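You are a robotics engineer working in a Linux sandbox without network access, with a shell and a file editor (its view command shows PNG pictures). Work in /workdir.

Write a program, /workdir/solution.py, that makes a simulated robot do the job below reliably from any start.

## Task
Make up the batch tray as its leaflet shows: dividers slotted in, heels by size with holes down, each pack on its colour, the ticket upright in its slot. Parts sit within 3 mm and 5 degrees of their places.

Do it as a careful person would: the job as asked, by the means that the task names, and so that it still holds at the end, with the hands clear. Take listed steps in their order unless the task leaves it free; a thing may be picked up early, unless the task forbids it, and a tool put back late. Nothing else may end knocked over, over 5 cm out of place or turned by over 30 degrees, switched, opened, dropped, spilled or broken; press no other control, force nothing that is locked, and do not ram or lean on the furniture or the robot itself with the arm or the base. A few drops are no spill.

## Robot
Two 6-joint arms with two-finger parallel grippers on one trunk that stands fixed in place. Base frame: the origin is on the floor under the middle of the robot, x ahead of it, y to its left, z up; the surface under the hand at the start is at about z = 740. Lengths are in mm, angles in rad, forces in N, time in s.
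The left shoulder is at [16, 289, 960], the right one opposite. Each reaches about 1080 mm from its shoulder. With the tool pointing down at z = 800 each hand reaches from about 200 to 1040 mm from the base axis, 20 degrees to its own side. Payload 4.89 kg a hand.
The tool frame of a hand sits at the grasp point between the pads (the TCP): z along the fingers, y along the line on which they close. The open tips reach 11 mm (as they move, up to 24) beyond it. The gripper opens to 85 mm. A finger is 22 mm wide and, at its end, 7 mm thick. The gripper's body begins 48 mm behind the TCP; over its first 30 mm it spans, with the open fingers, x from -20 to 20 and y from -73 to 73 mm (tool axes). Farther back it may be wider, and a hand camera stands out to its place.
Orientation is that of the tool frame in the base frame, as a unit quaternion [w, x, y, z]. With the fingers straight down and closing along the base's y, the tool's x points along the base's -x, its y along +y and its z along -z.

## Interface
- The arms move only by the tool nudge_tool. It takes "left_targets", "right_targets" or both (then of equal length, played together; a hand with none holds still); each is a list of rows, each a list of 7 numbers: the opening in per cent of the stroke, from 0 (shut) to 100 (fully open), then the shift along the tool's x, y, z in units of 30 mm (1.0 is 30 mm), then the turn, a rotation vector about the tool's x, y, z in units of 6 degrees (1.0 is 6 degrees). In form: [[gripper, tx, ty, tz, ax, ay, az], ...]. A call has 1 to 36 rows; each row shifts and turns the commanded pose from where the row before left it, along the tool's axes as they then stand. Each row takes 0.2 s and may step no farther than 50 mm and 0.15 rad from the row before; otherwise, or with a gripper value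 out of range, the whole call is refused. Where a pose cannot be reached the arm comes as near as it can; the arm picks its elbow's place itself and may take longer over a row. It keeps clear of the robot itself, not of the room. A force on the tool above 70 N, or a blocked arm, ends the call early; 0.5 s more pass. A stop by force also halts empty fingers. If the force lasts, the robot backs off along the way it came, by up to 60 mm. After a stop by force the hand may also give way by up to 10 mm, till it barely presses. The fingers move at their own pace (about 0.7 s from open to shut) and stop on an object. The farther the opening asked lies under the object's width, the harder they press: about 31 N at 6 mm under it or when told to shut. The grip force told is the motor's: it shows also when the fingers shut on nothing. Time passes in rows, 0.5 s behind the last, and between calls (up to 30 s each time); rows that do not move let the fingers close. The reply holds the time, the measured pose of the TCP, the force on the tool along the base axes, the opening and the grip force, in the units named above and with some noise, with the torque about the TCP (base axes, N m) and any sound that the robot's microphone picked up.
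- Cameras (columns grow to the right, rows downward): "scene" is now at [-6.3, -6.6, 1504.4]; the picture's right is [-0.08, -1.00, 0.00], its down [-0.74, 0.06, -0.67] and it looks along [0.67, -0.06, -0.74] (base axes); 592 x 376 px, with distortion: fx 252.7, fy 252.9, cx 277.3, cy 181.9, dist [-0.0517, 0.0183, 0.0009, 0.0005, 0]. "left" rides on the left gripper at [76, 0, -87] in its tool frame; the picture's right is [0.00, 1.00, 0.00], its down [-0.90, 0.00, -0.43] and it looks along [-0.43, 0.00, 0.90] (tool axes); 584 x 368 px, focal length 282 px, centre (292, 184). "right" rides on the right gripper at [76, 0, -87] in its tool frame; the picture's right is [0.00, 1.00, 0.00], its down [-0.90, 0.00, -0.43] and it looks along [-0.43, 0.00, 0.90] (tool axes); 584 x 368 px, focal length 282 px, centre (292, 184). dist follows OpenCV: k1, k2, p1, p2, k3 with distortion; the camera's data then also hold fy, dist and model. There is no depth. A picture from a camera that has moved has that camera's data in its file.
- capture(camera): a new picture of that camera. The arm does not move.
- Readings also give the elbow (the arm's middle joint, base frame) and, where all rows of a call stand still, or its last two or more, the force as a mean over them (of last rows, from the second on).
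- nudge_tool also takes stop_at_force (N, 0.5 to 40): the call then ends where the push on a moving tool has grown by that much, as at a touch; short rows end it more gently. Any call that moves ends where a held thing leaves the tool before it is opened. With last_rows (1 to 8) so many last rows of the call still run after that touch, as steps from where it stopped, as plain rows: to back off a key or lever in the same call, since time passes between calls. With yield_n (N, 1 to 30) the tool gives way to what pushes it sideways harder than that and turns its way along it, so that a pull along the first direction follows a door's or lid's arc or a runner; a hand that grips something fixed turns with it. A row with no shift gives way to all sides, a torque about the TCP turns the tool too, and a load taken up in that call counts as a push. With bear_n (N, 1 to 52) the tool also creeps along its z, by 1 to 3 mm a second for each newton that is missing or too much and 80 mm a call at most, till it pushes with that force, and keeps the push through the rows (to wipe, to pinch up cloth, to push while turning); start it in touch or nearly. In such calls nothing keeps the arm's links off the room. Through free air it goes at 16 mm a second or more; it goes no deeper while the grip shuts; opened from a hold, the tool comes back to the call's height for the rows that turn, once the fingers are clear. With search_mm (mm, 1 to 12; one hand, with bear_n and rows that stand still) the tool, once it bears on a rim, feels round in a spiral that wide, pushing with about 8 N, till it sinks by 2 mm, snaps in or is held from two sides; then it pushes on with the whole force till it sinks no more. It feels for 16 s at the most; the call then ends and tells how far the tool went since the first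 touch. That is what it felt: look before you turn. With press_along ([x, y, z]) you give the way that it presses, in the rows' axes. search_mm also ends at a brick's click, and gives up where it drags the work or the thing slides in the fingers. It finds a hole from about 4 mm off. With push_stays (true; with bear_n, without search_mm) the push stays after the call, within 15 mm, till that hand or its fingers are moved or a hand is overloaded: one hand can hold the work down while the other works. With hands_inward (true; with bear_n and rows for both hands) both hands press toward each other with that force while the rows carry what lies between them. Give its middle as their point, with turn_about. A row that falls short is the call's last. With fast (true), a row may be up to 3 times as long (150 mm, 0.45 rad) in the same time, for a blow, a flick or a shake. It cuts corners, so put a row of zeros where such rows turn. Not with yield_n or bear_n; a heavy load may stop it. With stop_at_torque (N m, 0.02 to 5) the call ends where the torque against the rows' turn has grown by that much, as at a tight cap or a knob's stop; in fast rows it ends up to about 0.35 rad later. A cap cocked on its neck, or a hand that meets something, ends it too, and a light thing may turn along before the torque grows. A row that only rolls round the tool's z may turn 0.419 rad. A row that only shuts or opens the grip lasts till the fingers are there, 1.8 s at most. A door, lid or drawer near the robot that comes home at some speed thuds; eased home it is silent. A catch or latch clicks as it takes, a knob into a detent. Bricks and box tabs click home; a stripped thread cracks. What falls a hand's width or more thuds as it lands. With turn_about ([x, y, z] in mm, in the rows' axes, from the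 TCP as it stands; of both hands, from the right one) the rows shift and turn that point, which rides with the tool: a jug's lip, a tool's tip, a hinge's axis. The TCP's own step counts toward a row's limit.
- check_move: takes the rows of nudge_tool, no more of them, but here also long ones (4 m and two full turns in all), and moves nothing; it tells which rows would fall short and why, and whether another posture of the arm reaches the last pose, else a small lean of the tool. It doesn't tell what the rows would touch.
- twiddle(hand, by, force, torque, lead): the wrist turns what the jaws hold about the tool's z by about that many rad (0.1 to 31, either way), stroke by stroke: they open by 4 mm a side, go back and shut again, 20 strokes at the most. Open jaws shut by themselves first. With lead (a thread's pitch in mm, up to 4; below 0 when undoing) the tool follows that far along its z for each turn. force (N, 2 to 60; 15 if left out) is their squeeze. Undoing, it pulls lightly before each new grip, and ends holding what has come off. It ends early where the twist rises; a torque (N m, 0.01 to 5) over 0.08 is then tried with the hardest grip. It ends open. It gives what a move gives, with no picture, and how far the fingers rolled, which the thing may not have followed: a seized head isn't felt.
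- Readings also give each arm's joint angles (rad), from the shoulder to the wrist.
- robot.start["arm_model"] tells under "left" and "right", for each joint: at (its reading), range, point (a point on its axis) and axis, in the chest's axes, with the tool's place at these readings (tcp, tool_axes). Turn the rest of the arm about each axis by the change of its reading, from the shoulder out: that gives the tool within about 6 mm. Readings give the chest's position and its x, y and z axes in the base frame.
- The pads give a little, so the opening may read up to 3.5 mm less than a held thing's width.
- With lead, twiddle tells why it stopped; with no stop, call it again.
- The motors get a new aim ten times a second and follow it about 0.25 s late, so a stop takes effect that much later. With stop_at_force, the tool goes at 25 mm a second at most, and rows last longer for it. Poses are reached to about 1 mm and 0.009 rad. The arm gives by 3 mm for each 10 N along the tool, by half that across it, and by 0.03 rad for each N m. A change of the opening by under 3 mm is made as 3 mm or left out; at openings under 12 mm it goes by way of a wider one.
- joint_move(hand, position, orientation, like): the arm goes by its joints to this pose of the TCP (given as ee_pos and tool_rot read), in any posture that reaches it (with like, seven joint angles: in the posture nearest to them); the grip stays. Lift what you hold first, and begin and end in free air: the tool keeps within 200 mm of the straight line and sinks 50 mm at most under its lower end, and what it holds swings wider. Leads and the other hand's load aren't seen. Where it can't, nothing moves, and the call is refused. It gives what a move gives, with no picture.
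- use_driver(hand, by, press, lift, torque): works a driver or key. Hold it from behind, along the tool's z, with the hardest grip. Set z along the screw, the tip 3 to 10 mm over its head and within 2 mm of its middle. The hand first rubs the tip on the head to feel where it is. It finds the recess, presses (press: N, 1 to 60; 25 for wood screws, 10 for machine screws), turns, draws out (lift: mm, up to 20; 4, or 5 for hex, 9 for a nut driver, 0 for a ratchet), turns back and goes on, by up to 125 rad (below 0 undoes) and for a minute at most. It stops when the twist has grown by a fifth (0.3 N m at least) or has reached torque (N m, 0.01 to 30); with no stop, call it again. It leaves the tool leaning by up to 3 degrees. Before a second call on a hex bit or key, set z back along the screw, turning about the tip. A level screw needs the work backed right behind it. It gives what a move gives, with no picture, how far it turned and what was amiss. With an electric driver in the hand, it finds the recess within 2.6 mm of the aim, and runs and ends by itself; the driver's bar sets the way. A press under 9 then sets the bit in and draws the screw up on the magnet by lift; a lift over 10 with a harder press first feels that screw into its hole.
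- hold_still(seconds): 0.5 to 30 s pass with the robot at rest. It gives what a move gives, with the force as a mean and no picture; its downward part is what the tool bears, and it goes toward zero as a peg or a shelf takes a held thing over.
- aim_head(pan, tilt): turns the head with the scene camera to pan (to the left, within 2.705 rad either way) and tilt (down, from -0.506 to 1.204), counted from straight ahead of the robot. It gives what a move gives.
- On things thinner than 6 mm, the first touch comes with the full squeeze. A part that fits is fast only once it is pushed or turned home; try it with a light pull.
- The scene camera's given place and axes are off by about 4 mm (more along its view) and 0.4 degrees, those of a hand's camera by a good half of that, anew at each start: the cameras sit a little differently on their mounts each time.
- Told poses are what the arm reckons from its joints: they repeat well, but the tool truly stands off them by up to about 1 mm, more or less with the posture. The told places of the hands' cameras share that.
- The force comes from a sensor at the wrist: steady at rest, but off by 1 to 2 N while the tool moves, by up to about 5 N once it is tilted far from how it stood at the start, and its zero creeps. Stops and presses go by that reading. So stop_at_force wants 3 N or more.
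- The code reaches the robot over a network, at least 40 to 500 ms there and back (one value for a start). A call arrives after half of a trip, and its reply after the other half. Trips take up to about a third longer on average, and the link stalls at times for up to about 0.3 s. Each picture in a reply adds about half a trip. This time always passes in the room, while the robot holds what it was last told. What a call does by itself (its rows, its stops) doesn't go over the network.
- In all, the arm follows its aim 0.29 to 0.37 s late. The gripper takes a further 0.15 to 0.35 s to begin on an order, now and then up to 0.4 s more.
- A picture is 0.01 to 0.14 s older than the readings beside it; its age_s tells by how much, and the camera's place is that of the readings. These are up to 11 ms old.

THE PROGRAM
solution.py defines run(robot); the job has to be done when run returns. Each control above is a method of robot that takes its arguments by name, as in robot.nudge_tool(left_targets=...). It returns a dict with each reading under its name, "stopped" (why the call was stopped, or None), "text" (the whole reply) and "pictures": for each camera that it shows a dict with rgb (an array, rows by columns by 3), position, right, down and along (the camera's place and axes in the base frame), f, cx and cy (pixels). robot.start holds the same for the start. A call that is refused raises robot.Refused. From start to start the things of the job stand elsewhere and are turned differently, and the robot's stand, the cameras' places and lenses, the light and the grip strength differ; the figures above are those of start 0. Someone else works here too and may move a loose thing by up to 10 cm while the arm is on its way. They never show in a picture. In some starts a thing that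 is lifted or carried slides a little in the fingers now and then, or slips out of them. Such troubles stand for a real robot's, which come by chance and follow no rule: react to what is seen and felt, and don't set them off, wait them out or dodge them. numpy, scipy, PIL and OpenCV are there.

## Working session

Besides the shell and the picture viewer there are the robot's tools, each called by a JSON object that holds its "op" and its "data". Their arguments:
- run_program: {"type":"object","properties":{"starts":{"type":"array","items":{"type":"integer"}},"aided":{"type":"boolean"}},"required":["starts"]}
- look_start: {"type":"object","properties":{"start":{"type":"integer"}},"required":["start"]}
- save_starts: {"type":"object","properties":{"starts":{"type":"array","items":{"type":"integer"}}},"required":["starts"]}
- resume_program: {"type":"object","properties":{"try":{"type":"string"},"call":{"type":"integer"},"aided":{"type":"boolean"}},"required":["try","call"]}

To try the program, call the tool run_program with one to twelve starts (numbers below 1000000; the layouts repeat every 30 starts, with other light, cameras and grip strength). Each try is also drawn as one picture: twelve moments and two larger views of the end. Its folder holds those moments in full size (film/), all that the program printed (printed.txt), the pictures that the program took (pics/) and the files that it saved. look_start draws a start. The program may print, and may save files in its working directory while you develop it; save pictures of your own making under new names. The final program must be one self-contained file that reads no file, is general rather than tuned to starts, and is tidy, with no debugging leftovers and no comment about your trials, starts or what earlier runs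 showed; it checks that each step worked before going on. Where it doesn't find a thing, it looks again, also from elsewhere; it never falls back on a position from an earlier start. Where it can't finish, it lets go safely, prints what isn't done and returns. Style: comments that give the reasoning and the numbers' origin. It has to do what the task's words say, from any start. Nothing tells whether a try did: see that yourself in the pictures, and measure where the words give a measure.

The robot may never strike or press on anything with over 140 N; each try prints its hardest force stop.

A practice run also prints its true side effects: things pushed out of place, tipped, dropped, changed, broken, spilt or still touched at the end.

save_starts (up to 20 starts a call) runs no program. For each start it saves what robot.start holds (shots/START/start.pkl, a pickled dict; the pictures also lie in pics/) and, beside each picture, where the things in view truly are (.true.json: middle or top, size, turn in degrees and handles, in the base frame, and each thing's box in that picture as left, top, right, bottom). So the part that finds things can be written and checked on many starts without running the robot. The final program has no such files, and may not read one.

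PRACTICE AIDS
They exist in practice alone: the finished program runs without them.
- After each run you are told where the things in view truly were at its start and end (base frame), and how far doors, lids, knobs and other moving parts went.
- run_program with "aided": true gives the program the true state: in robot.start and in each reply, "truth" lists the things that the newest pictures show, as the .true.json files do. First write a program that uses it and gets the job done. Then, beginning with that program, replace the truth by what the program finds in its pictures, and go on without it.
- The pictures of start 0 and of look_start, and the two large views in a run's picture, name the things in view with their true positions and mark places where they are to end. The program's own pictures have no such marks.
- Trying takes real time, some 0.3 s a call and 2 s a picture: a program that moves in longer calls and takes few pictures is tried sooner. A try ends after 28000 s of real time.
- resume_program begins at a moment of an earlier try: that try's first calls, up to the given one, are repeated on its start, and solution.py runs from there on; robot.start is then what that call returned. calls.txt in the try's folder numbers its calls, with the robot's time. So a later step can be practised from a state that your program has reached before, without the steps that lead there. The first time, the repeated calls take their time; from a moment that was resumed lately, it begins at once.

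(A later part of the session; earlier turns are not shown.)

```bash
cd /workdir && sed -n 1,290p src/7_job.py
```

```text
# -------------------------------------------------------------------------------------- job

WORK_AREA = ((750.0, 0.0), (400.0, 660.0))      # middle and half size of the bench within reach
TRAVEL = BENCH + 140.0      # an empty hand at this height is over everything on the bench
PARKED = {hand: flat(450, 520 * SIDE[hand], 1100) @ DOWN for hand in HANDS}
# Of the 3 mm and 5 degrees allowed, 0.7 mm and 1 degree are kept for the error of sight. A part is
# put closer than that, so that the last inspection does not fail it for a second error of sight.
STILL_GOOD, NEAR_ENOUGH = (2.3, 4 * DEG), (1.8, 2.8 * DEG)
MOST_TRIES = 10


class Job:
    def __init__(self, robot):
        self.arms, self.scene = Arms(robot), None
        self.tray_lost = False
        self.undone = None      # the steps still to do, once the parts have been found

    # ---- getting about

    @staticmethod
    def overhead(hand, pose):
        """The pose lifted to the height for travel, and drawn in toward the arm if that is too far."""
        pose = raised(pose, max(0.0, TRAVEL - pose[2, 3]))
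        inward = np.r_[np.multiply(ARM_BASE, (1, SIDE[hand], 1))[:2] - pose[:2, 3], 0]
        while Posture(hand, pose).stretch > UPPER_ARM + FOREARM - 6:
            pose = frame(0.005 * inward) @ pose
        return pose

    def travel(self, hand, goal):
        """Take an empty hand to goal, over the top of everything."""
        way = [self.overhead(hand, self.arms.aim[hand]), self.overhead(hand, goal), goal]
        if self.arms.move(hand, *way) or np.linalg.norm(self.arms.pose(hand)[:3, 3] - goal[:3, 3]) > 10:
            raise Trouble(f"the {hand} hand did not get where it should")

    def park(self, hand):
        if np.linalg.norm(self.arms.aim[hand][:3, 3] - PARKED[hand][:3, 3]) > 10:
            self.travel(hand, PARKED[hand])

    def feel(self, hand, goal, force=4.0, slow=8.0):
        """Go to goal with a stop at touch, the last slow mm at 5 mm a second. Returns the way left."""
        left = goal[:3, 3] - self.arms.aim[hand][:3, 3]
        near = frame(-slow * left / max(np.linalg.norm(left), slow)) @ goal
        way = path(hand, self.arms.aim[hand], near, 4.0, 0.03) + path(hand, near, goal, 1.0, 0.01)
        self.arms.play({hand: way}, stop_at_force=force)
        return float(np.linalg.norm(goal[:3, 3] - self.arms.pose(hand)[:3, 3]))

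    def withdraw(self, hand):
        """Draw the fingers back along themselves, and open them wide once they are out of the cells."""
        tool = self.arms.aim[hand]
        self.arms.move(hand, tool @ frame((0, 0, -24)), step=8.0)
        self.arms.opening[hand] = STROKE
        self.arms.move(hand, tool @ frame((0, 0, -34)), hovering(tool))

    # ---- looking

    def overview(self, shift=0.0):
        """Six pictures from 430 mm up that take in the bench; shift moves them for a second opinion."""
        views = []
        for x, y, yaw, pitch in ((740, 250, 0, 27), (840, 480, -90, 10), (570, 370, 0, 12)):
            goals = {hand: camera_at((x - abs(shift) / 2, (y + shift) * SIDE[hand], 1170), yaw * SIDE[hand] * DEG, pitch * DEG)
                     for hand in HANDS}
            if min(self.arms.aim[hand][2, 3] for hand in HANDS) < 1000:      # under the leaflets' tops
                for hand in HANDS:
                    self.park(hand)
            self.arms.move_both(goals)
            views += [self.arms.view(hand) for hand in HANDS]
        return views

    def look_round(self, point, reach, turn=0):
        """Pictures of a point from three sides, by the hand that gets there best."""
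        poses = {}
        for hand in HANDS:
            poses[hand] = []
            for side in (-1, 0, 1):
                options = [(abs(swing - 75) / 10 + (slant - 22) / 4, camera_on(point, reach, (side * swing + turn) * DEG, slant * DEG))
                           for swing in (75, 50, 25) for slant in (22, 32, 42)]
                poses[hand] += by_price(option for option in options if Posture(hand, option[1]).possible())[:1]
        hand = min(HANDS, key=lambda hand: sum(price - 100 for price, _ in poses[hand]) - SIDE[hand] * point[1] / 1000)
        if not poses[hand]:
            raise Trouble("a place to look at is out of reach")
        self.park(OTHER[hand])
        self.arms.opening[hand] = STROKE
        views = []
        for _, pose in poses[hand]:
            self.travel(hand, pose)
            views.append(self.arms.view(hand))
        return views

    @staticmethod
    def sweep_for_tray(views, model, centre, half):
        sweep = Sweep(views, centre, half, np.hypot(*INSIDE), cell=4.0)
        found = sweep.likeliest(model, frame((0, 0, BENCH)), np.arange(0, 360, 4) * DEG, count=4, most_points=400)
        return best_fit(views, model, [pose for _, pose in found], reaches=(10, 8, 5, 3, 2, 1), least=0.1)

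    def set_up(self):
        """Find the tray, correct both cameras' mounts on its prints and find the parts."""
        model = tray_model()
        for shift in (0, -70, 70):
            views, close = self.overview(shift), []
            _, tray = self.sweep_for_tray(views, model, *WORK_AREA)
            for hand in ("right", "left"):
                self.park(OTHER[hand])
                # Turned and slanted differently, so that a mount's shifts and turns can be told apart.
                for yaw, slant in ((-80, 20), (0, 25), (80, 5)):
                    pose = camera_on(tray[:3, 3], 275, yaw * DEG * SIDE[hand], slant * DEG)
                    if Posture(hand, pose).possible():
                        self.travel(hand, pose)
                        close.append(self.arms.view(hand))
            tray, mounts = calibrate(views + close, model, tray)
            scores = [agreement([view], model, tray) for view in close]
            log('tray', show(tray), mounts, np.array(scores)); _pickle.dump((tray, mounts), open('cal.pickle', 'wb'))  #DEV
            if len(scores) >= 4 and min(scores) > 0.35:
                self.scene, self.arms.mount = Scene(tray), mounts
                return self.take_stock(views, close)
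        raise Trouble("the tray was not found")

    def take_stock(self, views, close):
        scene, rack = self.scene, Model()
        for name, y in RACK:
            rack.join(DIVIDERS[name].upright, flat(0, y, 0))
        found = Sweep(views + close, *WORK_AREA, 210, cell=3.0).likeliest(
            rack, frame((0, 0, BENCH + DIVIDERS["long"].rest)), np.arange(0, 360, 2) * DEG, count=5, most_points=250)
        score, pose = best_fit(views + close, rack, [pose for _, pose in found], reaches=(8, 5, 3, 2, 1))
        log('rack', score, show(pose))  #DEV
        if score > 0.5:
            scene.rack = raised(pose, BENCH - pose[2, 3])
            for name, y in RACK[::-1]:
                part = next(part for part in scene.parts if part.kind is DIVIDERS[name] and part.pose is None)
                scene.settle(part, pose @ flat(0, y, 0))
        sweep = Sweep(views + close, *WORK_AREA, max(kind.half_length for kind in PACKS) + 8)
        for part in scene.parts:
            if part.kind.family != "divider":
                score, pose = scene.find_upright(part, sweep)
                log(' ', part.kind, round(score, 2), show(pose)[[0, 1, 5]] if score else None)  #DEV
                # From so far up, a drawing on a leaflet can pass for a part, so doubtful ones get a closer look.
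                if score > SURE + 0.1:
                    scene.settle(part, pose)
                elif score:
                    part.lose(pose[:3, 3])
        for part in scene.parts:
            if part.pose is None:
                self.find(part)
        tray = apply(scene.tray, corners((-168, 168), (-125, 140), (0, RIM)))
        rack = [] if scene.rack is None else [apply(scene.rack, corners((-107, 107), (-55, 55), (0, 15)))]
        scene.surroundings = Surroundings(views, [tray] + rack + [apply(part.pose, part.kind.body) for part in scene.parts])

    def follow_tray(self, views):
        """Correct the tray's place on pictures that show some of it. Returns False if it is not where it was."""
        scene = self.scene
        score, tray = fit(views, scene.tray_model(), scene.tray, spread=(3, 3, 0, 0, 0, 0.003 * len(views) ** 2), least=0.02)
        log('  tray', round(score, 2), showd(scene.tray, tray)[[0, 1, 5]])  #DEV
        self.tray_lost = score < 0.45
        if not self.tray_lost:
            scene.move_tray(tray)
        return not self.tray_lost

    def find_tray(self):
        scene = self.scene
        for turn in (0, 20, -20):
            views = self.look_round(scene.tray[:3, 3], 360, turn)
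            score, tray = self.sweep_for_tray(views, scene.tray_model(), scene.tray[:2, 3], 130)
            if score > 0.45:
                scene.move_tray(tray)
                self.tray_lost = False
                return views
        raise Trouble("the tray is no longer to be seen")

    def sight(self, part, views, centre, half):
        sweep = Sweep(views, centre, half, part.kind.half_length + 45, cell=2.0 if np.max(half) < 200 else 3.0)
        upright = self.scene.find_upright(part, sweep)
        log('  upright', part.kind, round(upright[0], 2), show(upright[1]) if upright[0] else None)  #DEV
        if upright[0] > SURE + 0.15:
            return upright
        tumbled = self.scene.find_tumbled(part, sweep)
        log('  tumbled', round(tumbled[0], 2), show(tumbled[1]) if tumbled[0] else None)  #DEV
        # With three more ways to move, a tumbled model always fits a little better, also to a part that lies level.
        if upright[0] > tumbled[0] - 0.05 or upright[0] > 0.55 and np.abs(
                apply(upright[1], part.kind.body) - apply(tumbled[1], part.kind.body)).max() < 5:
            return max(upright[0], tumbled[0]), upright[1]
        return tumbled

    def find(self, part):
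        """Look for a part round where it was last, and then all over the bench."""
        kind, near = part.kind, part.near
        dump(self, part)  #DEV
        for shift in (0, -70, 70, None):
            if near is not None:
                point = np.r_[near[:2], BENCH + 20]
                # Far enough off to take in the part after a move or a fall of 130 mm.
                score, pose = self.sight(part, self.look_round(point, 260 + 0.7 * kind.half_length, (shift or 0) / 5), point[:2], 130)
                if score > SURE:
                    log('  found', true_error(self.arms, kind, pose))  #DEV
                    return self.scene.settle(part, pose)
                part.ruled_out.append(point)
            if shift is not None:
                score, pose = self.sight(part, self.overview(shift), *WORK_AREA)
                near = (pose @ kind.middle)[:3, 3] if score else None
        raise Trouble(f"the {kind} was not found")

    def measure(self, part, views, expected):
        """Measure a part on close pictures. Returns False if it is not about there."""
        kind, starts = part.kind, [expected]
        if not is_level(expected):
            spread = (1, 1, 1, 0.02, 0.005, 0.005)
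        elif not kind.faces:
            # A pack fits almost as well when slid along its own arc, so the fit starts from several places.
            spread = LYING
            starts = [expected @ flat(x, 0, 0, yaw * DEG) for x in (0, -5, 5) for yaw in (0, -4, 4)]
        elif kind is TICKET and len(views) > 1:
            spread = STANDING
        else:
            # A plate is seen edge on, and only the rack gives its notches a plain background to tell its place along.
            spread = (0 if kind is TICKET or self.scene.over_tray(expected) else 2, 30, 0, 0, 0, 0.02)
        score, pose = best_fit(views, kind.model(expected), starts, spread=spread, least=0.15)
        log('  look', round(score, 2), showd(expected, pose)[[0, 1, 5]], true_error(self.arms, kind, pose))  #DEV
        if score < 0.55:
            part.lose((expected @ kind.middle)[:3, 3])
        else:
            part.pose = kind.straightened(pose) if spread is STANDING else pose
        return part.pose is not None

    def check(self, part, hand, expected):
        """Measure a part, and the tray with it, on a picture from right over it."""
        kind, view = part.kind, self.arms.view(hand)
        if not self.measure(part, [view], expected):
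            raise Trouble(f"the {kind} is not where it should be")
        pose = part.pose
        if self.scene.over_tray(pose):
            before = self.scene.tray
            self.follow_tray([view])
            if kind.faces and is_level(pose):       # its place along is not seen, but it goes with the tray
                pose = pose @ frame(((inverse(pose) @ self.scene.tray @ inverse(before) @ pose)[0, 3], 0, 0))
        self.scene.settle(part, pose)

    def inspect(self):
        """Measure all that is in the tray once more, since a later step may have touched an earlier one's part."""
        views = self.look_round(self.scene.tray[:3, 3], 300)
        if not self.follow_tray(views):
            views = self.find_tray()
        for part in self.scene.contents():
            self.measure(part, views, part.pose)

    # ---- taking a part

    def hover_over(self, part, plan):
        """Bring the hand over a part and look once more. Returns the tool's pose for the grasp."""
        self.park(OTHER[plan.hand])
        self.arms.opening[plan.hand] = STROKE
        self.travel(plan.hand, hovering(part.pose @ plan.grasp.take))
        self.check(part, plan.hand, part.pose)
        return part.pose @ plan.grasp.take

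    def approach(self, hand, tool, opening):
        """Set the fingers, which takes three rows, and go down to 40 mm before tool."""
        self.arms.opening[hand] = opening
        self.arms.move(hand, *3 * [hovering(tool)], tool @ frame((0, 0, -40)))

    def seize(self, part, plan):
        """Grip a part where it lies. Returns its pose."""
        arms, hand, grasp, kind = self.arms, plan.hand, plan.grasp, part.kind
        tool = self.hover_over(part, plan)
        pose, opening = part.pose, Planner(self.scene, part).opening(grasp, tool)
        if opening is None:
            raise Trouble(f"there is no room for the fingers at the {kind}")
        self.approach(hand, tool, opening)
        part.lose((pose @ kind.middle)[:3, 3])
        left = self.feel(hand, tool)
        if left > 3 or not arms.shut_on(hand, grasp.width):
            log('  failed', left, arms.width(hand), arms.reading[hand + '_ft_force'])  #DEV
            part.shunned.append(tool)
            arms.grip(hand, opening)
            self.withdraw(hand)
            raise Trouble(f"the fingers did not get hold of the {kind}")
        log('  grip', arms.width(hand), 'of', round(grasp.width, 1), 'opening', round(opening), arms.reading[hand + '_ft_force'])  #DEV
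        return pose

    def take(self, part, plan):
        self.seize(part, plan)
        part.slides, tool = 0, self.arms.aim[plan.hand]
        # Straight up, but the ticket has to leave its stand along its own upright.
        way_out = (tool @ inverse(plan.grasp.hold))[:3, 2] if part.kind is TICKET else np.array([0, 0, 1])
        self.arms.move(plan.hand, frame(20 * way_out) @ tool, step=6.0)

    def carry(self, part, hand, grasp, end):
        """Carry a part to the tool pose end, no higher than what is in the way asks for."""
        start, relief, surroundings = self.arms.aim[hand], self.scene.relief(), self.scene.surroundings
        body = apply(inverse(grasp.hold), part.kind.body)
        whole = np.r_[body, hand_points(round(grasp.width))[::5]]
        level = raised(start, max(0.0, end[2, 3] - start[2, 3]))
```

```bash
cd /workdir && sed -n 291,561p src/7_job.py; cat dev/log.py; cat dev/s.sh dev/sum.py dev/lib.py dev/pic.py t16.py
```

```text
        way = [level] + path(hand, level, end, 10.0, 0.035)
        # Whatever the pictures leave in doubt at either end has been dared already.
        dared = max(surroundings.doubt(pose, whole) for pose in (start, end))
        lifts = [max(clearance(part.kind) + relief.lift_needed(pose, whole),
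                     next((lift for lift in range(0, 90, 15) if surroundings.doubt(raised(pose, lift), whole) <= dared), 90))
                 for pose in way]
        way = [raised(pose, lift) for pose, lift in zip(way, ndimage.maximum_filter1d(lifts, 7))]
        log('  carry lifts', np.round(ndimage.maximum_filter1d(lifts, 7)[::3]).astype(int))  #DEV
        if self.arms.move(hand, *way[:-1:3], way[-1], step=33.0, turn=0.11):
            raise Trouble(f"the {part.kind} met something on its way")

    def hand_over(self, part, relay):
        arms, first, second = self.arms, relay.hand, relay.onward
        self.carry(part, first, relay.grasp, relay.goal @ relay.grasp.hold)
        tool = arms.pose(first) @ inverse(relay.grasp.hold) @ second.grasp.hold
        arms.opening[second.hand] = 30.0
        self.travel(second.hand, tool @ frame((0, 0, -100)))
        arms.move(second.hand, tool @ frame((0, 0, -30)))
        met = self.feel(second.hand, tool) > 3
        log('  relay', met, showd(tool, arms.pose(second.hand)))  #DEV
        if met or not arms.shut_on(second.hand, second.grasp.width):
            arms.grip(second.hand, 30.0)
            self.withdraw(second.hand)
            raise Trouble(f"the {part.kind} could not be handed over")
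        arms.let_go(first, 12.0)
        self.withdraw(first)
        self.park(first)

    # ---- putting it down

    def slot_in(self, hand, kind, hold, seat):
        """Bring a plate part way into its slot. Returns its seat as corrected by touch, or None if it does not go in.

        It has about a millimetre of play along itself. So one end goes in first, short of its wall, and
        is pushed up to it; the other end then swings down about the place where it touches.
        """
        arms, half, depth = self.arms, kind.half_length, BENCH + RIM - seat[2, 3]
        # A divider's end must stay between its ribs. Its other end stays over the rim even if it has swung in the fingers.
        short, inside, rise = (6.0, 9.0, 14.0) if kind is TICKET else (2.2, 16.0, 30.0)
        slope = rise / (2 * half)

        def tilted(way, back, inside, slope):
            end = frame((way * (half - back), 0, depth), (0, way * slope, 0))
            return seat @ end @ frame((-way * half, 0, -inside)) @ hold

        way = min((1, -1), key=lambda way: Posture(hand, tilted(way, short, -12, slope)).stretch)
        arms.move(hand, tilted(way, short, -12, slope), step=6.0, turn=0.03)
        left = self.feel(hand, tilted(way, short, inside, slope))
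        log('  end in', round(left, 1), arms.reading[hand + '_ft_force'])  #DEV
        # The ticket's slot is a funnel, where it may rub; on the rim it would have stopped the whole way short.
        if left > (inside - 2 if kind is TICKET else 4):
            return None
        inside -= left if left > 2 else 0
        arms.move(hand, tilted(way, -short, inside, slope), step=0.6, stop_at_force=3)
        wall = way * offset(tilted(way, 0, inside, slope) @ inverse(hold), arms.aim[hand] @ inverse(hold))[0]
        log('  at wall', bool(arms.reading['stopped']), round(wall, 1), arms.reading[hand + '_ft_force'])  #DEV
        seat = seat @ frame((way * (wall - (2.0 if kind is TICKET else 0.7)), 0, 0))
        arms.move(hand, tilted(way, 0, inside, 0), step=1.5, turn=0.015, stop_at_force=8)
        log('  level', bool(arms.reading['stopped']), arms.reading[hand + '_ft_force'], arms.reading[hand + '_ft_torque'])  #DEV
        return seat

    def lower(self, part, plan):
        """Carry a held part to its goal and down. Returns its pose, or None if it does not get there."""
        arms, scene, hand, grasp, kind = self.arms, self.scene, plan.hand, plan.grasp, part.kind
        goal = plan.goal
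        self.carry(part, hand, grasp, raised(goal, BENCH + RIM + clearance(kind) - goal[2, 3]) @ grasp.hold)
        if scene.over_tray(goal):
            place, view = inverse(scene.tray) @ goal, arms.view(hand)
            view.hide(apply(arms.pose(hand) @ inverse(grasp.hold), kind.body), margin=8)
            log('  held', true_error(arms, kind, arms.pose(hand) @ inverse(grasp.hold)))  #DEV
            if not self.follow_tray([view]):
                return None
            goal = scene.tray @ place
        tool = goal @ grasp.hold
        if kind.faces and any(within(scene.tray @ place, goal, NEAR_ENOUGH) for place in PLACES[kind]):
            seat = self.slot_in(hand, kind, grasp.hold, goal)
            tool = None if seat is None else seat @ grasp.hold
        else:
            arms.move(hand, raised(tool, arms.aim[hand][2, 3] - tool[2, 3]), step=10.0)
        if tool is None:
            arrived = False
        elif kind.family in ("heel", "pack"):
            fall = Planner(scene, part).fall(grasp, tool)
            # A heel that falls the last few millimetres lands a fifth of that toward its heavy back.
            drift = goal[:3, 0] * fall / 5 * (kind.family == "heel")
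            left = self.feel(hand, frame(-drift) @ raised(tool, fall))
            log('  down: fall', round(fall, 1), 'left', round(left, 1))  #DEV
            arrived = left + fall < 13      # it may have sunk in the fingers, but on a divider it would stop 22 mm up
        else:
            left = self.feel(hand, raised(tool, -8), force=6, slow=12) - 8      # it may have slid up in the fingers
            log('  seated', round(left, 1), arms.reading[hand + '_ft_force'])  #DEV
            # A divider may catch part way down. The ticket may have sunk in the fingers, but outside its slot it would stop 16 mm up.
            arrived = left < (10 if kind is TICKET else 2.5) or not scene.over_tray(goal)
        if arrived:
            return goal
        arms.move(hand, raised(arms.aim[hand], RIM), step=6.0)
        return None

    def deliver(self, part, plan):
        """Put a held part down. One that does not go in has slid in the fingers: it is put aside to be gripped anew."""
        pose = first = self.lower(part, plan)
        if pose is None:
            aside = [(0, part.home)] if part.home is not None else []
            aside += [(20 + distance(place, plan.goal) / 50, place) for place in self.scene.resting_places(part)
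                      if not (self.tray_lost and self.scene.over_tray(place))]
            plan = Planner(self.scene, part).onward(plan.hand, plan.grasp, aside)
            pose = self.lower(part, plan) if plan else None
            if pose is None:
                raise Trouble(f"the {part.kind} could not be put down")
            print(f"The {part.kind} did not go in and is put aside.")
        self.arms.let_go(plan.hand, RELEASE if part.kind.family in ("heel", "pack") else 14.0)
        self.withdraw(plan.hand)
        if first is None:
            part.lose((pose @ part.kind.middle)[:3, 3])
        else:
            self.check(part, plan.hand, pose)

    def drag(self, part, plan, place):
        """Slide a part under the finger tips, which press on it with 4 N."""
        arms, hand = self.arms, plan.hand
        tool = self.hover_over(part, plan)
        self.approach(hand, tool, plan.grasp.width)
        arms.move(hand, raised(tool, 14))
        left = self.feel(hand, raised(tool, -4), force=3.0)
        start = arms.aim[hand]
        end = self.scene.tray @ place @ inverse(part.pose) @ start
        arms.move(hand, start, start, end, end, step=2.0, turn=0.03, bear_n=4)
        log('  slide: left', round(left, 1), showd(end, arms.pose(hand)), arms.reading[hand + '_ft_force'])  #DEV
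        arms.move(hand, raised(arms.aim[hand], 10), step=4.0)

    def shift(self, part, plan, place):
        """Slide a pack between the fingers: first at its present height, so that an end comes off a divider."""
        arms, hand, middle = self.arms, plan.hand, part.kind.middle
        pose, goal = self.seize(part, plan), self.scene.tray @ place
        now, then = (pose @ middle)[:3, 3], (goal @ middle)[:3, 3]
        over = flat(*then[:2], now[2] + 1, yaw_of(goal) - yaw_of(pose)) @ frame(-now) @ pose
        arms.move(hand, raised(arms.aim[hand], 1), over @ plan.grasp.hold, step=2.0, turn=0.03, stop_at_force=10)
        left = self.feel(hand, goal @ plan.grasp.hold)
        log('  slide: left', round(left, 1), arms.reading[hand + '_ft_force'])  #DEV
        arms.let_go(hand, RELEASE)

    def slide(self, part, plan):
        place, part.slides = inverse(self.scene.tray) @ plan.goal, part.slides + 1
        (self.shift if part.kind.family == "pack" else self.drag)(part, plan, place)
        self.withdraw(plan.hand)
        self.check(part, plan.hand, self.scene.tray @ place)

    # ---- the steps

    def advance(self, part, places):
        """Do whatever brings a part nearer to one of its places."""
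        kind, planner = part.kind, Planner(self.scene, part)
        dump(self, part)  #DEV
        goals = [(0, self.scene.tray @ place) for place in places]
        goal = goals[0][1]
        log(f'{kind} t={self.arms.reading["clock"]} at', show(part.pose), 'off', showd(goal, part.pose))  #DEV
        in_its_cell = distance(part.pose, goal) < 25 and abs(wrap(yaw_of(part.pose) - yaw_of(goal))) < 50 * DEG
        slides = kind.family == "pack" or kind.family == "heel" and is_level(part.pose)
        slide = planner.slide(goal) if slides and in_its_cell else None
        # A slide is the gentler correction; where three have not done it, the part is lifted out again.
        if slide and part.slides < 3:
            return self.slide(part, slide)
        plan = planner.move(goals)
        if not plan or plan.price > 30:
            stopovers = [(price + 10, place) for price, place in planner.stopovers(goals)]
            options = [plan, planner.move(stopovers)]
            if kind.family == "divider" and kind.model(part.pose) is not kind.upright:
                options.append(planner.relay(goals + [(20, part.home)] + stopovers))
            plan = min(filter(None, options), key=lambda plan: plan.price, default=None)
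        if not plan:
            slide = slide or (None if kind.faces else planner.make_room())
            if slide:
                log('  make room', showd(part.pose, slide.goal))  #DEV
                return self.slide(part, slide)
            part.lose((part.pose @ kind.middle)[:3, 3])
            raise Trouble(f"there is no way to take the {kind}")
        log(f'  plan {type(plan).__name__} {plan.hand} price {plan.price:.1f} grasp {plan.grasp.price:.1f} to', show(inverse(self.scene.tray) @ plan.goal)[[0, 1, 2, 5]])  #DEV
        self.take(part, plan)
        if isinstance(plan, Relay):
            self.hand_over(part, plan)
            plan = plan.onward
        self.deliver(part, plan)

    def set_down(self, hand):
        """After trouble: lower whatever a hand still holds until it touches, and let go. Returns where."""
        if self.arms.load[hand]:
            with contextlib.suppress(Dropped):
                self.feel(hand, raised(self.arms.aim[hand], BENCH - self.arms.aim[hand][2, 3]))
            point = self.arms.pose(hand)[:3, 3]
            self.arms.let_go(hand, 8.0)
            self.withdraw(hand)
            return point
        return None

    def in_place(self, part, places, limits):
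        return part.pose is not None and any(within(self.scene.tray @ place, part.pose, limits) for place in places)

    def bring(self, part, places):
        """Work at a part until it is seen in one of places, which are given in the tray's frame."""
        for attempt in range(MOST_TRIES + 1):
            if self.tray_lost:
                self.find_tray()
            if part.pose is None:
                self.find(part)
            if self.in_place(part, places, NEAR_ENOUGH if attempt < 4 else STILL_GOOD):
                log('  DONE', part.kind, showd(self.scene.tray @ places[0], part.pose)[[0, 1, 5]])  #DEV
                return
            if attempt < MOST_TRIES:
                try:
                    self.advance(part, places)
                except Trouble as trouble:
                    print(f"Trying again, as {trouble}.")
                    log('TROUBLE', trouble)  #DEV
                    for point in [getattr(trouble, "point", None)] + [self.set_down(hand) for hand in HANDS]:
                        if point is not None:
                            part.lose(point)
        raise Trouble(f"the {part.kind} would not go into its place")

    def steps(self):
        """The leaflet's order: each part with its places. A plate that is the same at both ends has two."""
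        steps = []
        for kind, places in PLACES.items():
            parts = [part for part in self.scene.parts if part.kind is kind]
            if kind.family == "heel":       # either heel of a pair may go into either cell
                def price(part, place):
                    plan = Planner(self.scene, part).move([(0, self.scene.tray @ place)])
                    return plan.price if plan else 100
                parts = min(parts, parts[::-1], key=lambda parts: sum(map(price, parts, places)))
            share = len(places) // len(parts)
            steps += [(part, places[share * index:share * (index + 1)]) for index, part in enumerate(parts)]
        return steps

    def work(self):
        self.set_up()
        steps = self.steps()
        self.undone = list(steps)
        for _ in range(3):
            while self.undone:
                self.bring(*self.undone[0])
                self.undone.pop(0)
            self.inspect()
            self.undone = [step for step in steps if not self.in_place(*step, STILL_GOOD)]
            log('FINAL', [str(part.kind) for part, _ in self.undone], np.array([min(np.linalg.norm(offset(self.scene.tray @ place, part.pose)[:3]) for place in places) for part, places in steps if part.pose is not None]).round(1))  #DEV
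            if not self.undone:
                return
        raise Trouble("the last inspection keeps finding parts out of place")

    def clear_hands(self):
        for hand in HANDS:
            with contextlib.suppress(Trouble):
                self.set_down(hand)
            with contextlib.suppress(Trouble):
                self.park(hand)


def within(place, pose, limits):
    miss = offset(place, pose)
    return np.linalg.norm(miss[:3]) < limits[0] and np.linalg.norm(miss[3:]) < limits[1]


def run(robot):
    job = Job(robot)
    try:
        job.work()
        print("The tray is made up, and every part was seen in its place.")
    except Trouble as trouble:
        undone = "everything" if job.undone is None else ", ".join(str(part.kind) for part, _ in job.undone)
        print(f"Stopped, as {trouble}. Not done: {undone or 'the last inspection'}.")
        log('FAILED', trouble)  #DEV
    job.clear_hands()
    log('END', job.arms.reading['clock'])  #DEV

# ---- development wrapper (not part of the solution)
import pickle as _pickle
np.set_printoptions(suppress=True, precision=2, linewidth=200)
def show(F): return np.r_[F[:3,3],np.degrees(Rotation.from_matrix(F[:3,:3]).as_rotvec())]
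def showd(a,b): return offset(a,b)/[1,1,1,DEG,DEG,DEG]
_LOG=open('log.txt','w')
def log(*a): print(*a,file=_LOG,flush=True)
class _Spy:
    def __init__(s,r): s.r=r; s.start=r.start; s.Refused=r.Refused; s.n=0; s.last=r.start; s.truth=r.start.get('truth')
    def __getattr__(s,name):
        def call(**k):
            out=getattr(s.r,name)(**k); s.n+=1; s.truth=out.get('truth',s.truth)
            if name=='capture':
                h=k['camera']; log(f'  #{s.n} picture {h}')
                _pickle.dump(dict(pic={a:b for a,b in out['pictures'][h].items() if a!='rgb'},hand=h,truth=out.get('truth'),read={a:b for a,b in s.last.items() if a!='pictures'}),open(f'p{s.n:03d}.pkl','wb'))
            elif 'clock' in out:
                s.last=out
                if out['stopped'] or 'heard' in out['text'] or 'sound' in out['text']: log(f'  #{s.n} t={out["clock"]} stopped:',out['stopped'],[l for l in out['text'].split('\n') if 'heard' in l or 'sound' in l])
            return out
        return call
def true_error(arms,kind,pose):
    T=arms.robot.truth
    if not T: return ''
    c=pose@frame((0,0,kind.height/2))
    L=[t for t in T if all(w in t['name'] for w in str(kind).split()) and 'stand' not in t['name']]
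    if not L: return 'TRUE unseen'
    t=min(L,key=lambda t:np.linalg.norm(c[:3,3]-t['centre']))
    d=c[:3,:3].T@(t['centre']-c[:3,3])
    return 'TRUE-est %s yaw %.1f tilt %s'%(np.round(d,1),wrap(t['yaw']*DEG-yaw_of(c))/DEG,t['tilt'])
_run=run
def run(robot): _run(_Spy(robot))
def dump(job,part):
    s=job.scene; u=s.surroundings
    _pickle.dump(dict(tray=s.tray,rack=s.rack,stand=s.stand,sur=u and (u.heights,tuple(u.edge)),mount=job.arms.mount,index=s.parts.index(part),
        parts=[(p.pose,p.near,p.home) for p in s.parts]),open(f's{job.arms.robot.n:03d}.pkl','wb'))
#!/bin/bash
# summary without the plain one-shot successes
python3 /workdir/dev/sum.py $1 | cut -c1-${2:-240} | awk '!/^(long|short|large|medium|small|red|white|grey|ticket).*:( P-[lr] [0-9.]+\/[0-9.]+)( fall[0-9.]+ left[0-9.]+)?( \|  slide)? OK/' | grep -v '^ *$' | grep -v '>>END'
import sys,glob,re
# compact summary of runs: python3 dev/sum.py 014 [-v]
pat=sys.argv[1]; verbose='-v' in sys.argv
for r in sorted(glob.glob('runs/'+pat+'*')):
    try: L=open(r+'/log.txt').read().split('\n')
    except FileNotFoundError: print(r,'no log'); continue
    print('==',r); out=[]; cur=''
    for l in L:
        m=re.match(r'(\w+ )?(divider|heel|pack|ticket) t=([\d.]+)',l)
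        if m: cur+=(' | ' if cur else '%s%s t=%s:'%(m.group(1) or '',m.group(2),m.group(3).split('.')[0]))
        elif l.startswith('  plan'):
            w=l.split(); cur+=f' {w[1][0]}-{w[2][0]} {w[4]}/{w[6]}'
        elif l.startswith('  slide'): cur+=' slide'
        elif l.startswith('  make room'): cur+=' makeroom'
        elif l.startswith('  down: fall'):
            w=l.split()
            if float(w[2])>0 or float(w[4])>2: cur+=f' fall{w[2]} left{w[4]}'
        elif l.startswith('  found'): cur+=' [found %s]'%l[8:].replace('TRUE-est','').strip()
        elif l.startswith('  DONE'):
            v=re.findall(r'-?\d+\.?\d*',l); out.append(cur+' OK '+' '.join('%.1f'%float(x) for x in v)); cur=''
        elif l.startswith(('TROUBLE','FAILED','END','FINAL')): out.append(cur+' >>'+l); cur='   '
        elif 'left the tool' in l or 'thud' in l: cur+=' <%s>'%l.split()[0]+('thud' if 'thud' in l else 'slip')
    print('\n'.join(out+[cur]))
import glob,pickle,sys,os,time,json
for _f in sorted(glob.glob('/workdir/src/[0-9]*.py')): exec(compile(open(_f).read(),_f,'exec'))
sys.path.insert(0,'/workdir')
from show import tile
np.set_printoptions(suppress=True,precision=2,linewidth=200)
def toolpose(read,h):
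    q=read[h+'_tool_rot']; return frame(read[h+'_ee_pos'],Rotation.from_quat([q[1],q[2],q[3],q[0]]).as_rotvec())
def loadview(f,mounts):
    d=pickle.load(open(f,'rb')); h=d['hand']; v=View(h,d['pic'],mounts[h]); v.hand=h; v.read=d['read']; v.rgb=d['pic']['rgb']; v.name=os.path.basename(f)
    for k in HANDS:
        T=toolpose(d['read'],k)
        for b in finger_bodies(d['read'][k+'_gripper_width'])+(HAND_BODIES if k!=h else []): v.hide(apply(T,b))
    return v
def overlay(v,items,sc=2,mask=True):
    im=cv2.resize(np.ascontiguousarray(v.rgb[...,::-1]),None,fx=sc,fy=sc,interpolation=cv2.INTER_CUBIC)
    if mask:
        cs,_=cv2.findContours(cv2.resize(v.free,None,fx=sc,fy=sc,interpolation=0),cv2.RETR_LIST,cv2.CHAIN_APPROX_SIMPLE); cv2.drawContours(im,cs,-1,(255,128,0),1)
    for model,pose in items:
        m=Match(v,model,pose,2.5)
        found,clear,scale,keep=m.off,m.clear,m.scale,m.seen
        uv=v.project(apply(pose,model.points[keep]))[0]
        for p,f,c,s in zip(uv,found,clear,scale):
            ok=c>.3 and abs(f)<max(.8,.8*s)
            cv2.circle(im,tuple(int(x) for x in np.round(((p+.5)*sc-.5)*8)),7,(0,200,0) if ok else (255,0,255),-1,cv2.LINE_AA,3)
    cv2.putText(im,v.name,(3,12),0,.45,(0,255,0),1)
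    return im
def show(F): return np.r_[F[:3,3],np.degrees(Rotation.from_matrix(F[:3,:3]).as_rotvec())]

def truth_pose(t):
    F=flat(*t['centre'][:2],BENCH,t['yaw']*DEG)
    return F@frame((0,-7,0)) if 'tray' in t['name'] else F

def loadrun(run,mounts=None):
    """{call number: View} of a run with the spy wrapper"""
    ps=sorted(glob.glob(run+'/p[0-9]*.pkl'),key=lambda f:int(os.path.basename(f)[1:-4]))
    out={}
    js=[(f,json.load(open(f))) for f in sorted(glob.glob(run+'/pics/*.json'),key=lambda f:int(os.path.basename(f).split('_')[0])) if 'true' not in f and not os.path.basename(f).startswith('000_')]
    k=0
    for f in ps:
        d=pickle.load(open(f,'rb')); h=d['hand']
        while not (js[k][0].endswith(h+'.json') and np.allclose(js[k][1].get('position',js[k][1].get('pos')),d['pic']['position'],atol=0.2)): k+=1
        d['pic']['rgb']=cv2.imread(js[k][0][:-5]+'.png')[...,::-1]; png=js[k][0][:-5]+'.png'; k+=1
        v=View(h,d['pic'],np.zeros(6) if mounts is None else mounts[h]); v.read=d['read']; v.rgb=d['pic']['rgb']; v.name=os.path.basename(f); v.truth=d['truth']; v.png=png
        v.tool={k_:toolpose(d['read'],k_) for k_ in HANDS}
        for k_ in HANDS:
            for b in finger_bodies(d['read'][k_+'_gripper_width'])+(HAND_BODIES if k_!=h else []): v.hide(apply(v.tool[k_],b))
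        out[int(os.path.basename(f)[1:-4])]=v
    return out
def showd(a,b): return offset(a,b)/[1,1,1,DEG,DEG,DEG]

def loadscene(run,call):
    """the scene as dumped last before that call"""
    f=max((f for f in glob.glob(run+'/s[0-9]*.pkl') if int(f.split('/s')[-1][:-4])<=call),key=lambda f:int(f.split('/s')[-1][:-4]))
    d=pickle.load(open(f,'rb')); s=Scene(d['tray']); s.rack,s.stand=d['rack'],d['stand']
    if d['sur']:
        s.surroundings=u=Surroundings.__new__(Surroundings); u.cell=4; u.heights,u.edge=d['sur']
    for p,(pose,near,home) in zip(s.parts,d['parts']): p.pose,p.near,p.home=pose,near,home
    return s,s.parts[d['index']],d['mount']
exec(open('/workdir/dev/lib.py').read())
# usage: pic.py out scale run:call run:call ...
out,sc=sys.argv[1],float(sys.argv[2]); ims=[]; cache={}
for a in sys.argv[3:]:
    r,k=a.split(':'); r=glob.glob(f'/workdir/runs/{r}')[0]
    V=cache.setdefault(r,None) or loadrun(r); cache[r]=V
    v=V[int(k)] if int(k)>0 else list(V.values())[int(k)]
    im=cv2.resize(np.ascontiguousarray(v.rgb[...,::-1]),None,fx=sc,fy=sc,interpolation=cv2.INTER_CUBIC)
    cv2.putText(im,a+' '+v.hand,(3,14),0,.5,(0,255,0),1); ims.append(im)
n=2 if len(ims)<=4 else 3
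n=min(n,len(ims))
while len(ims)%n: ims.append(ims[0]*0)
cv2.imwrite(out,np.vstack([np.hstack(ims[i:i+n]) for i in range(0,len(ims),n)]))
exec(open('dev/lib.py').read())
for r,calls,tray,stand in (('016_start112',(329,331,333),(792,48,-88),(995,68,-100)),('014_start51',(417,419,421),(780,117,-89),(948,151,-86))):
    r='runs/'+r; _,mounts=pickle.load(open(r+'/cal.pickle','rb')); V=loadrun(r,mounts); views=[V[c] for c in calls]
    sc=Scene(flat(*tray[:2],BENCH,tray[2]*DEG)@frame((0,-7,0))); sc.stand=flat(*stand[:2],BENCH,stand[2]*DEG); part=sc.parts[-1]
    sw=Sweep(views,np.array(stand[:2]),130,78)
    print('yellow',[np.percentile(yellowness(v),[99,99.5,99.8]) for v in views])
    spots=[s for s in yellow_spots(views,range(2,60,7)) if sw.covers(s)]; print(len(spots))
    found=yellow_cards(views,spots); print([(round(float(s),2),show(p@TICKET.middle)[:3]) for s,p in sorted(found,key=lambda r:-r[0])[:3]])
    s,p=sc.find_tumbled(part,sw); print(s,show(p@TICKET.middle) if s else None)
```

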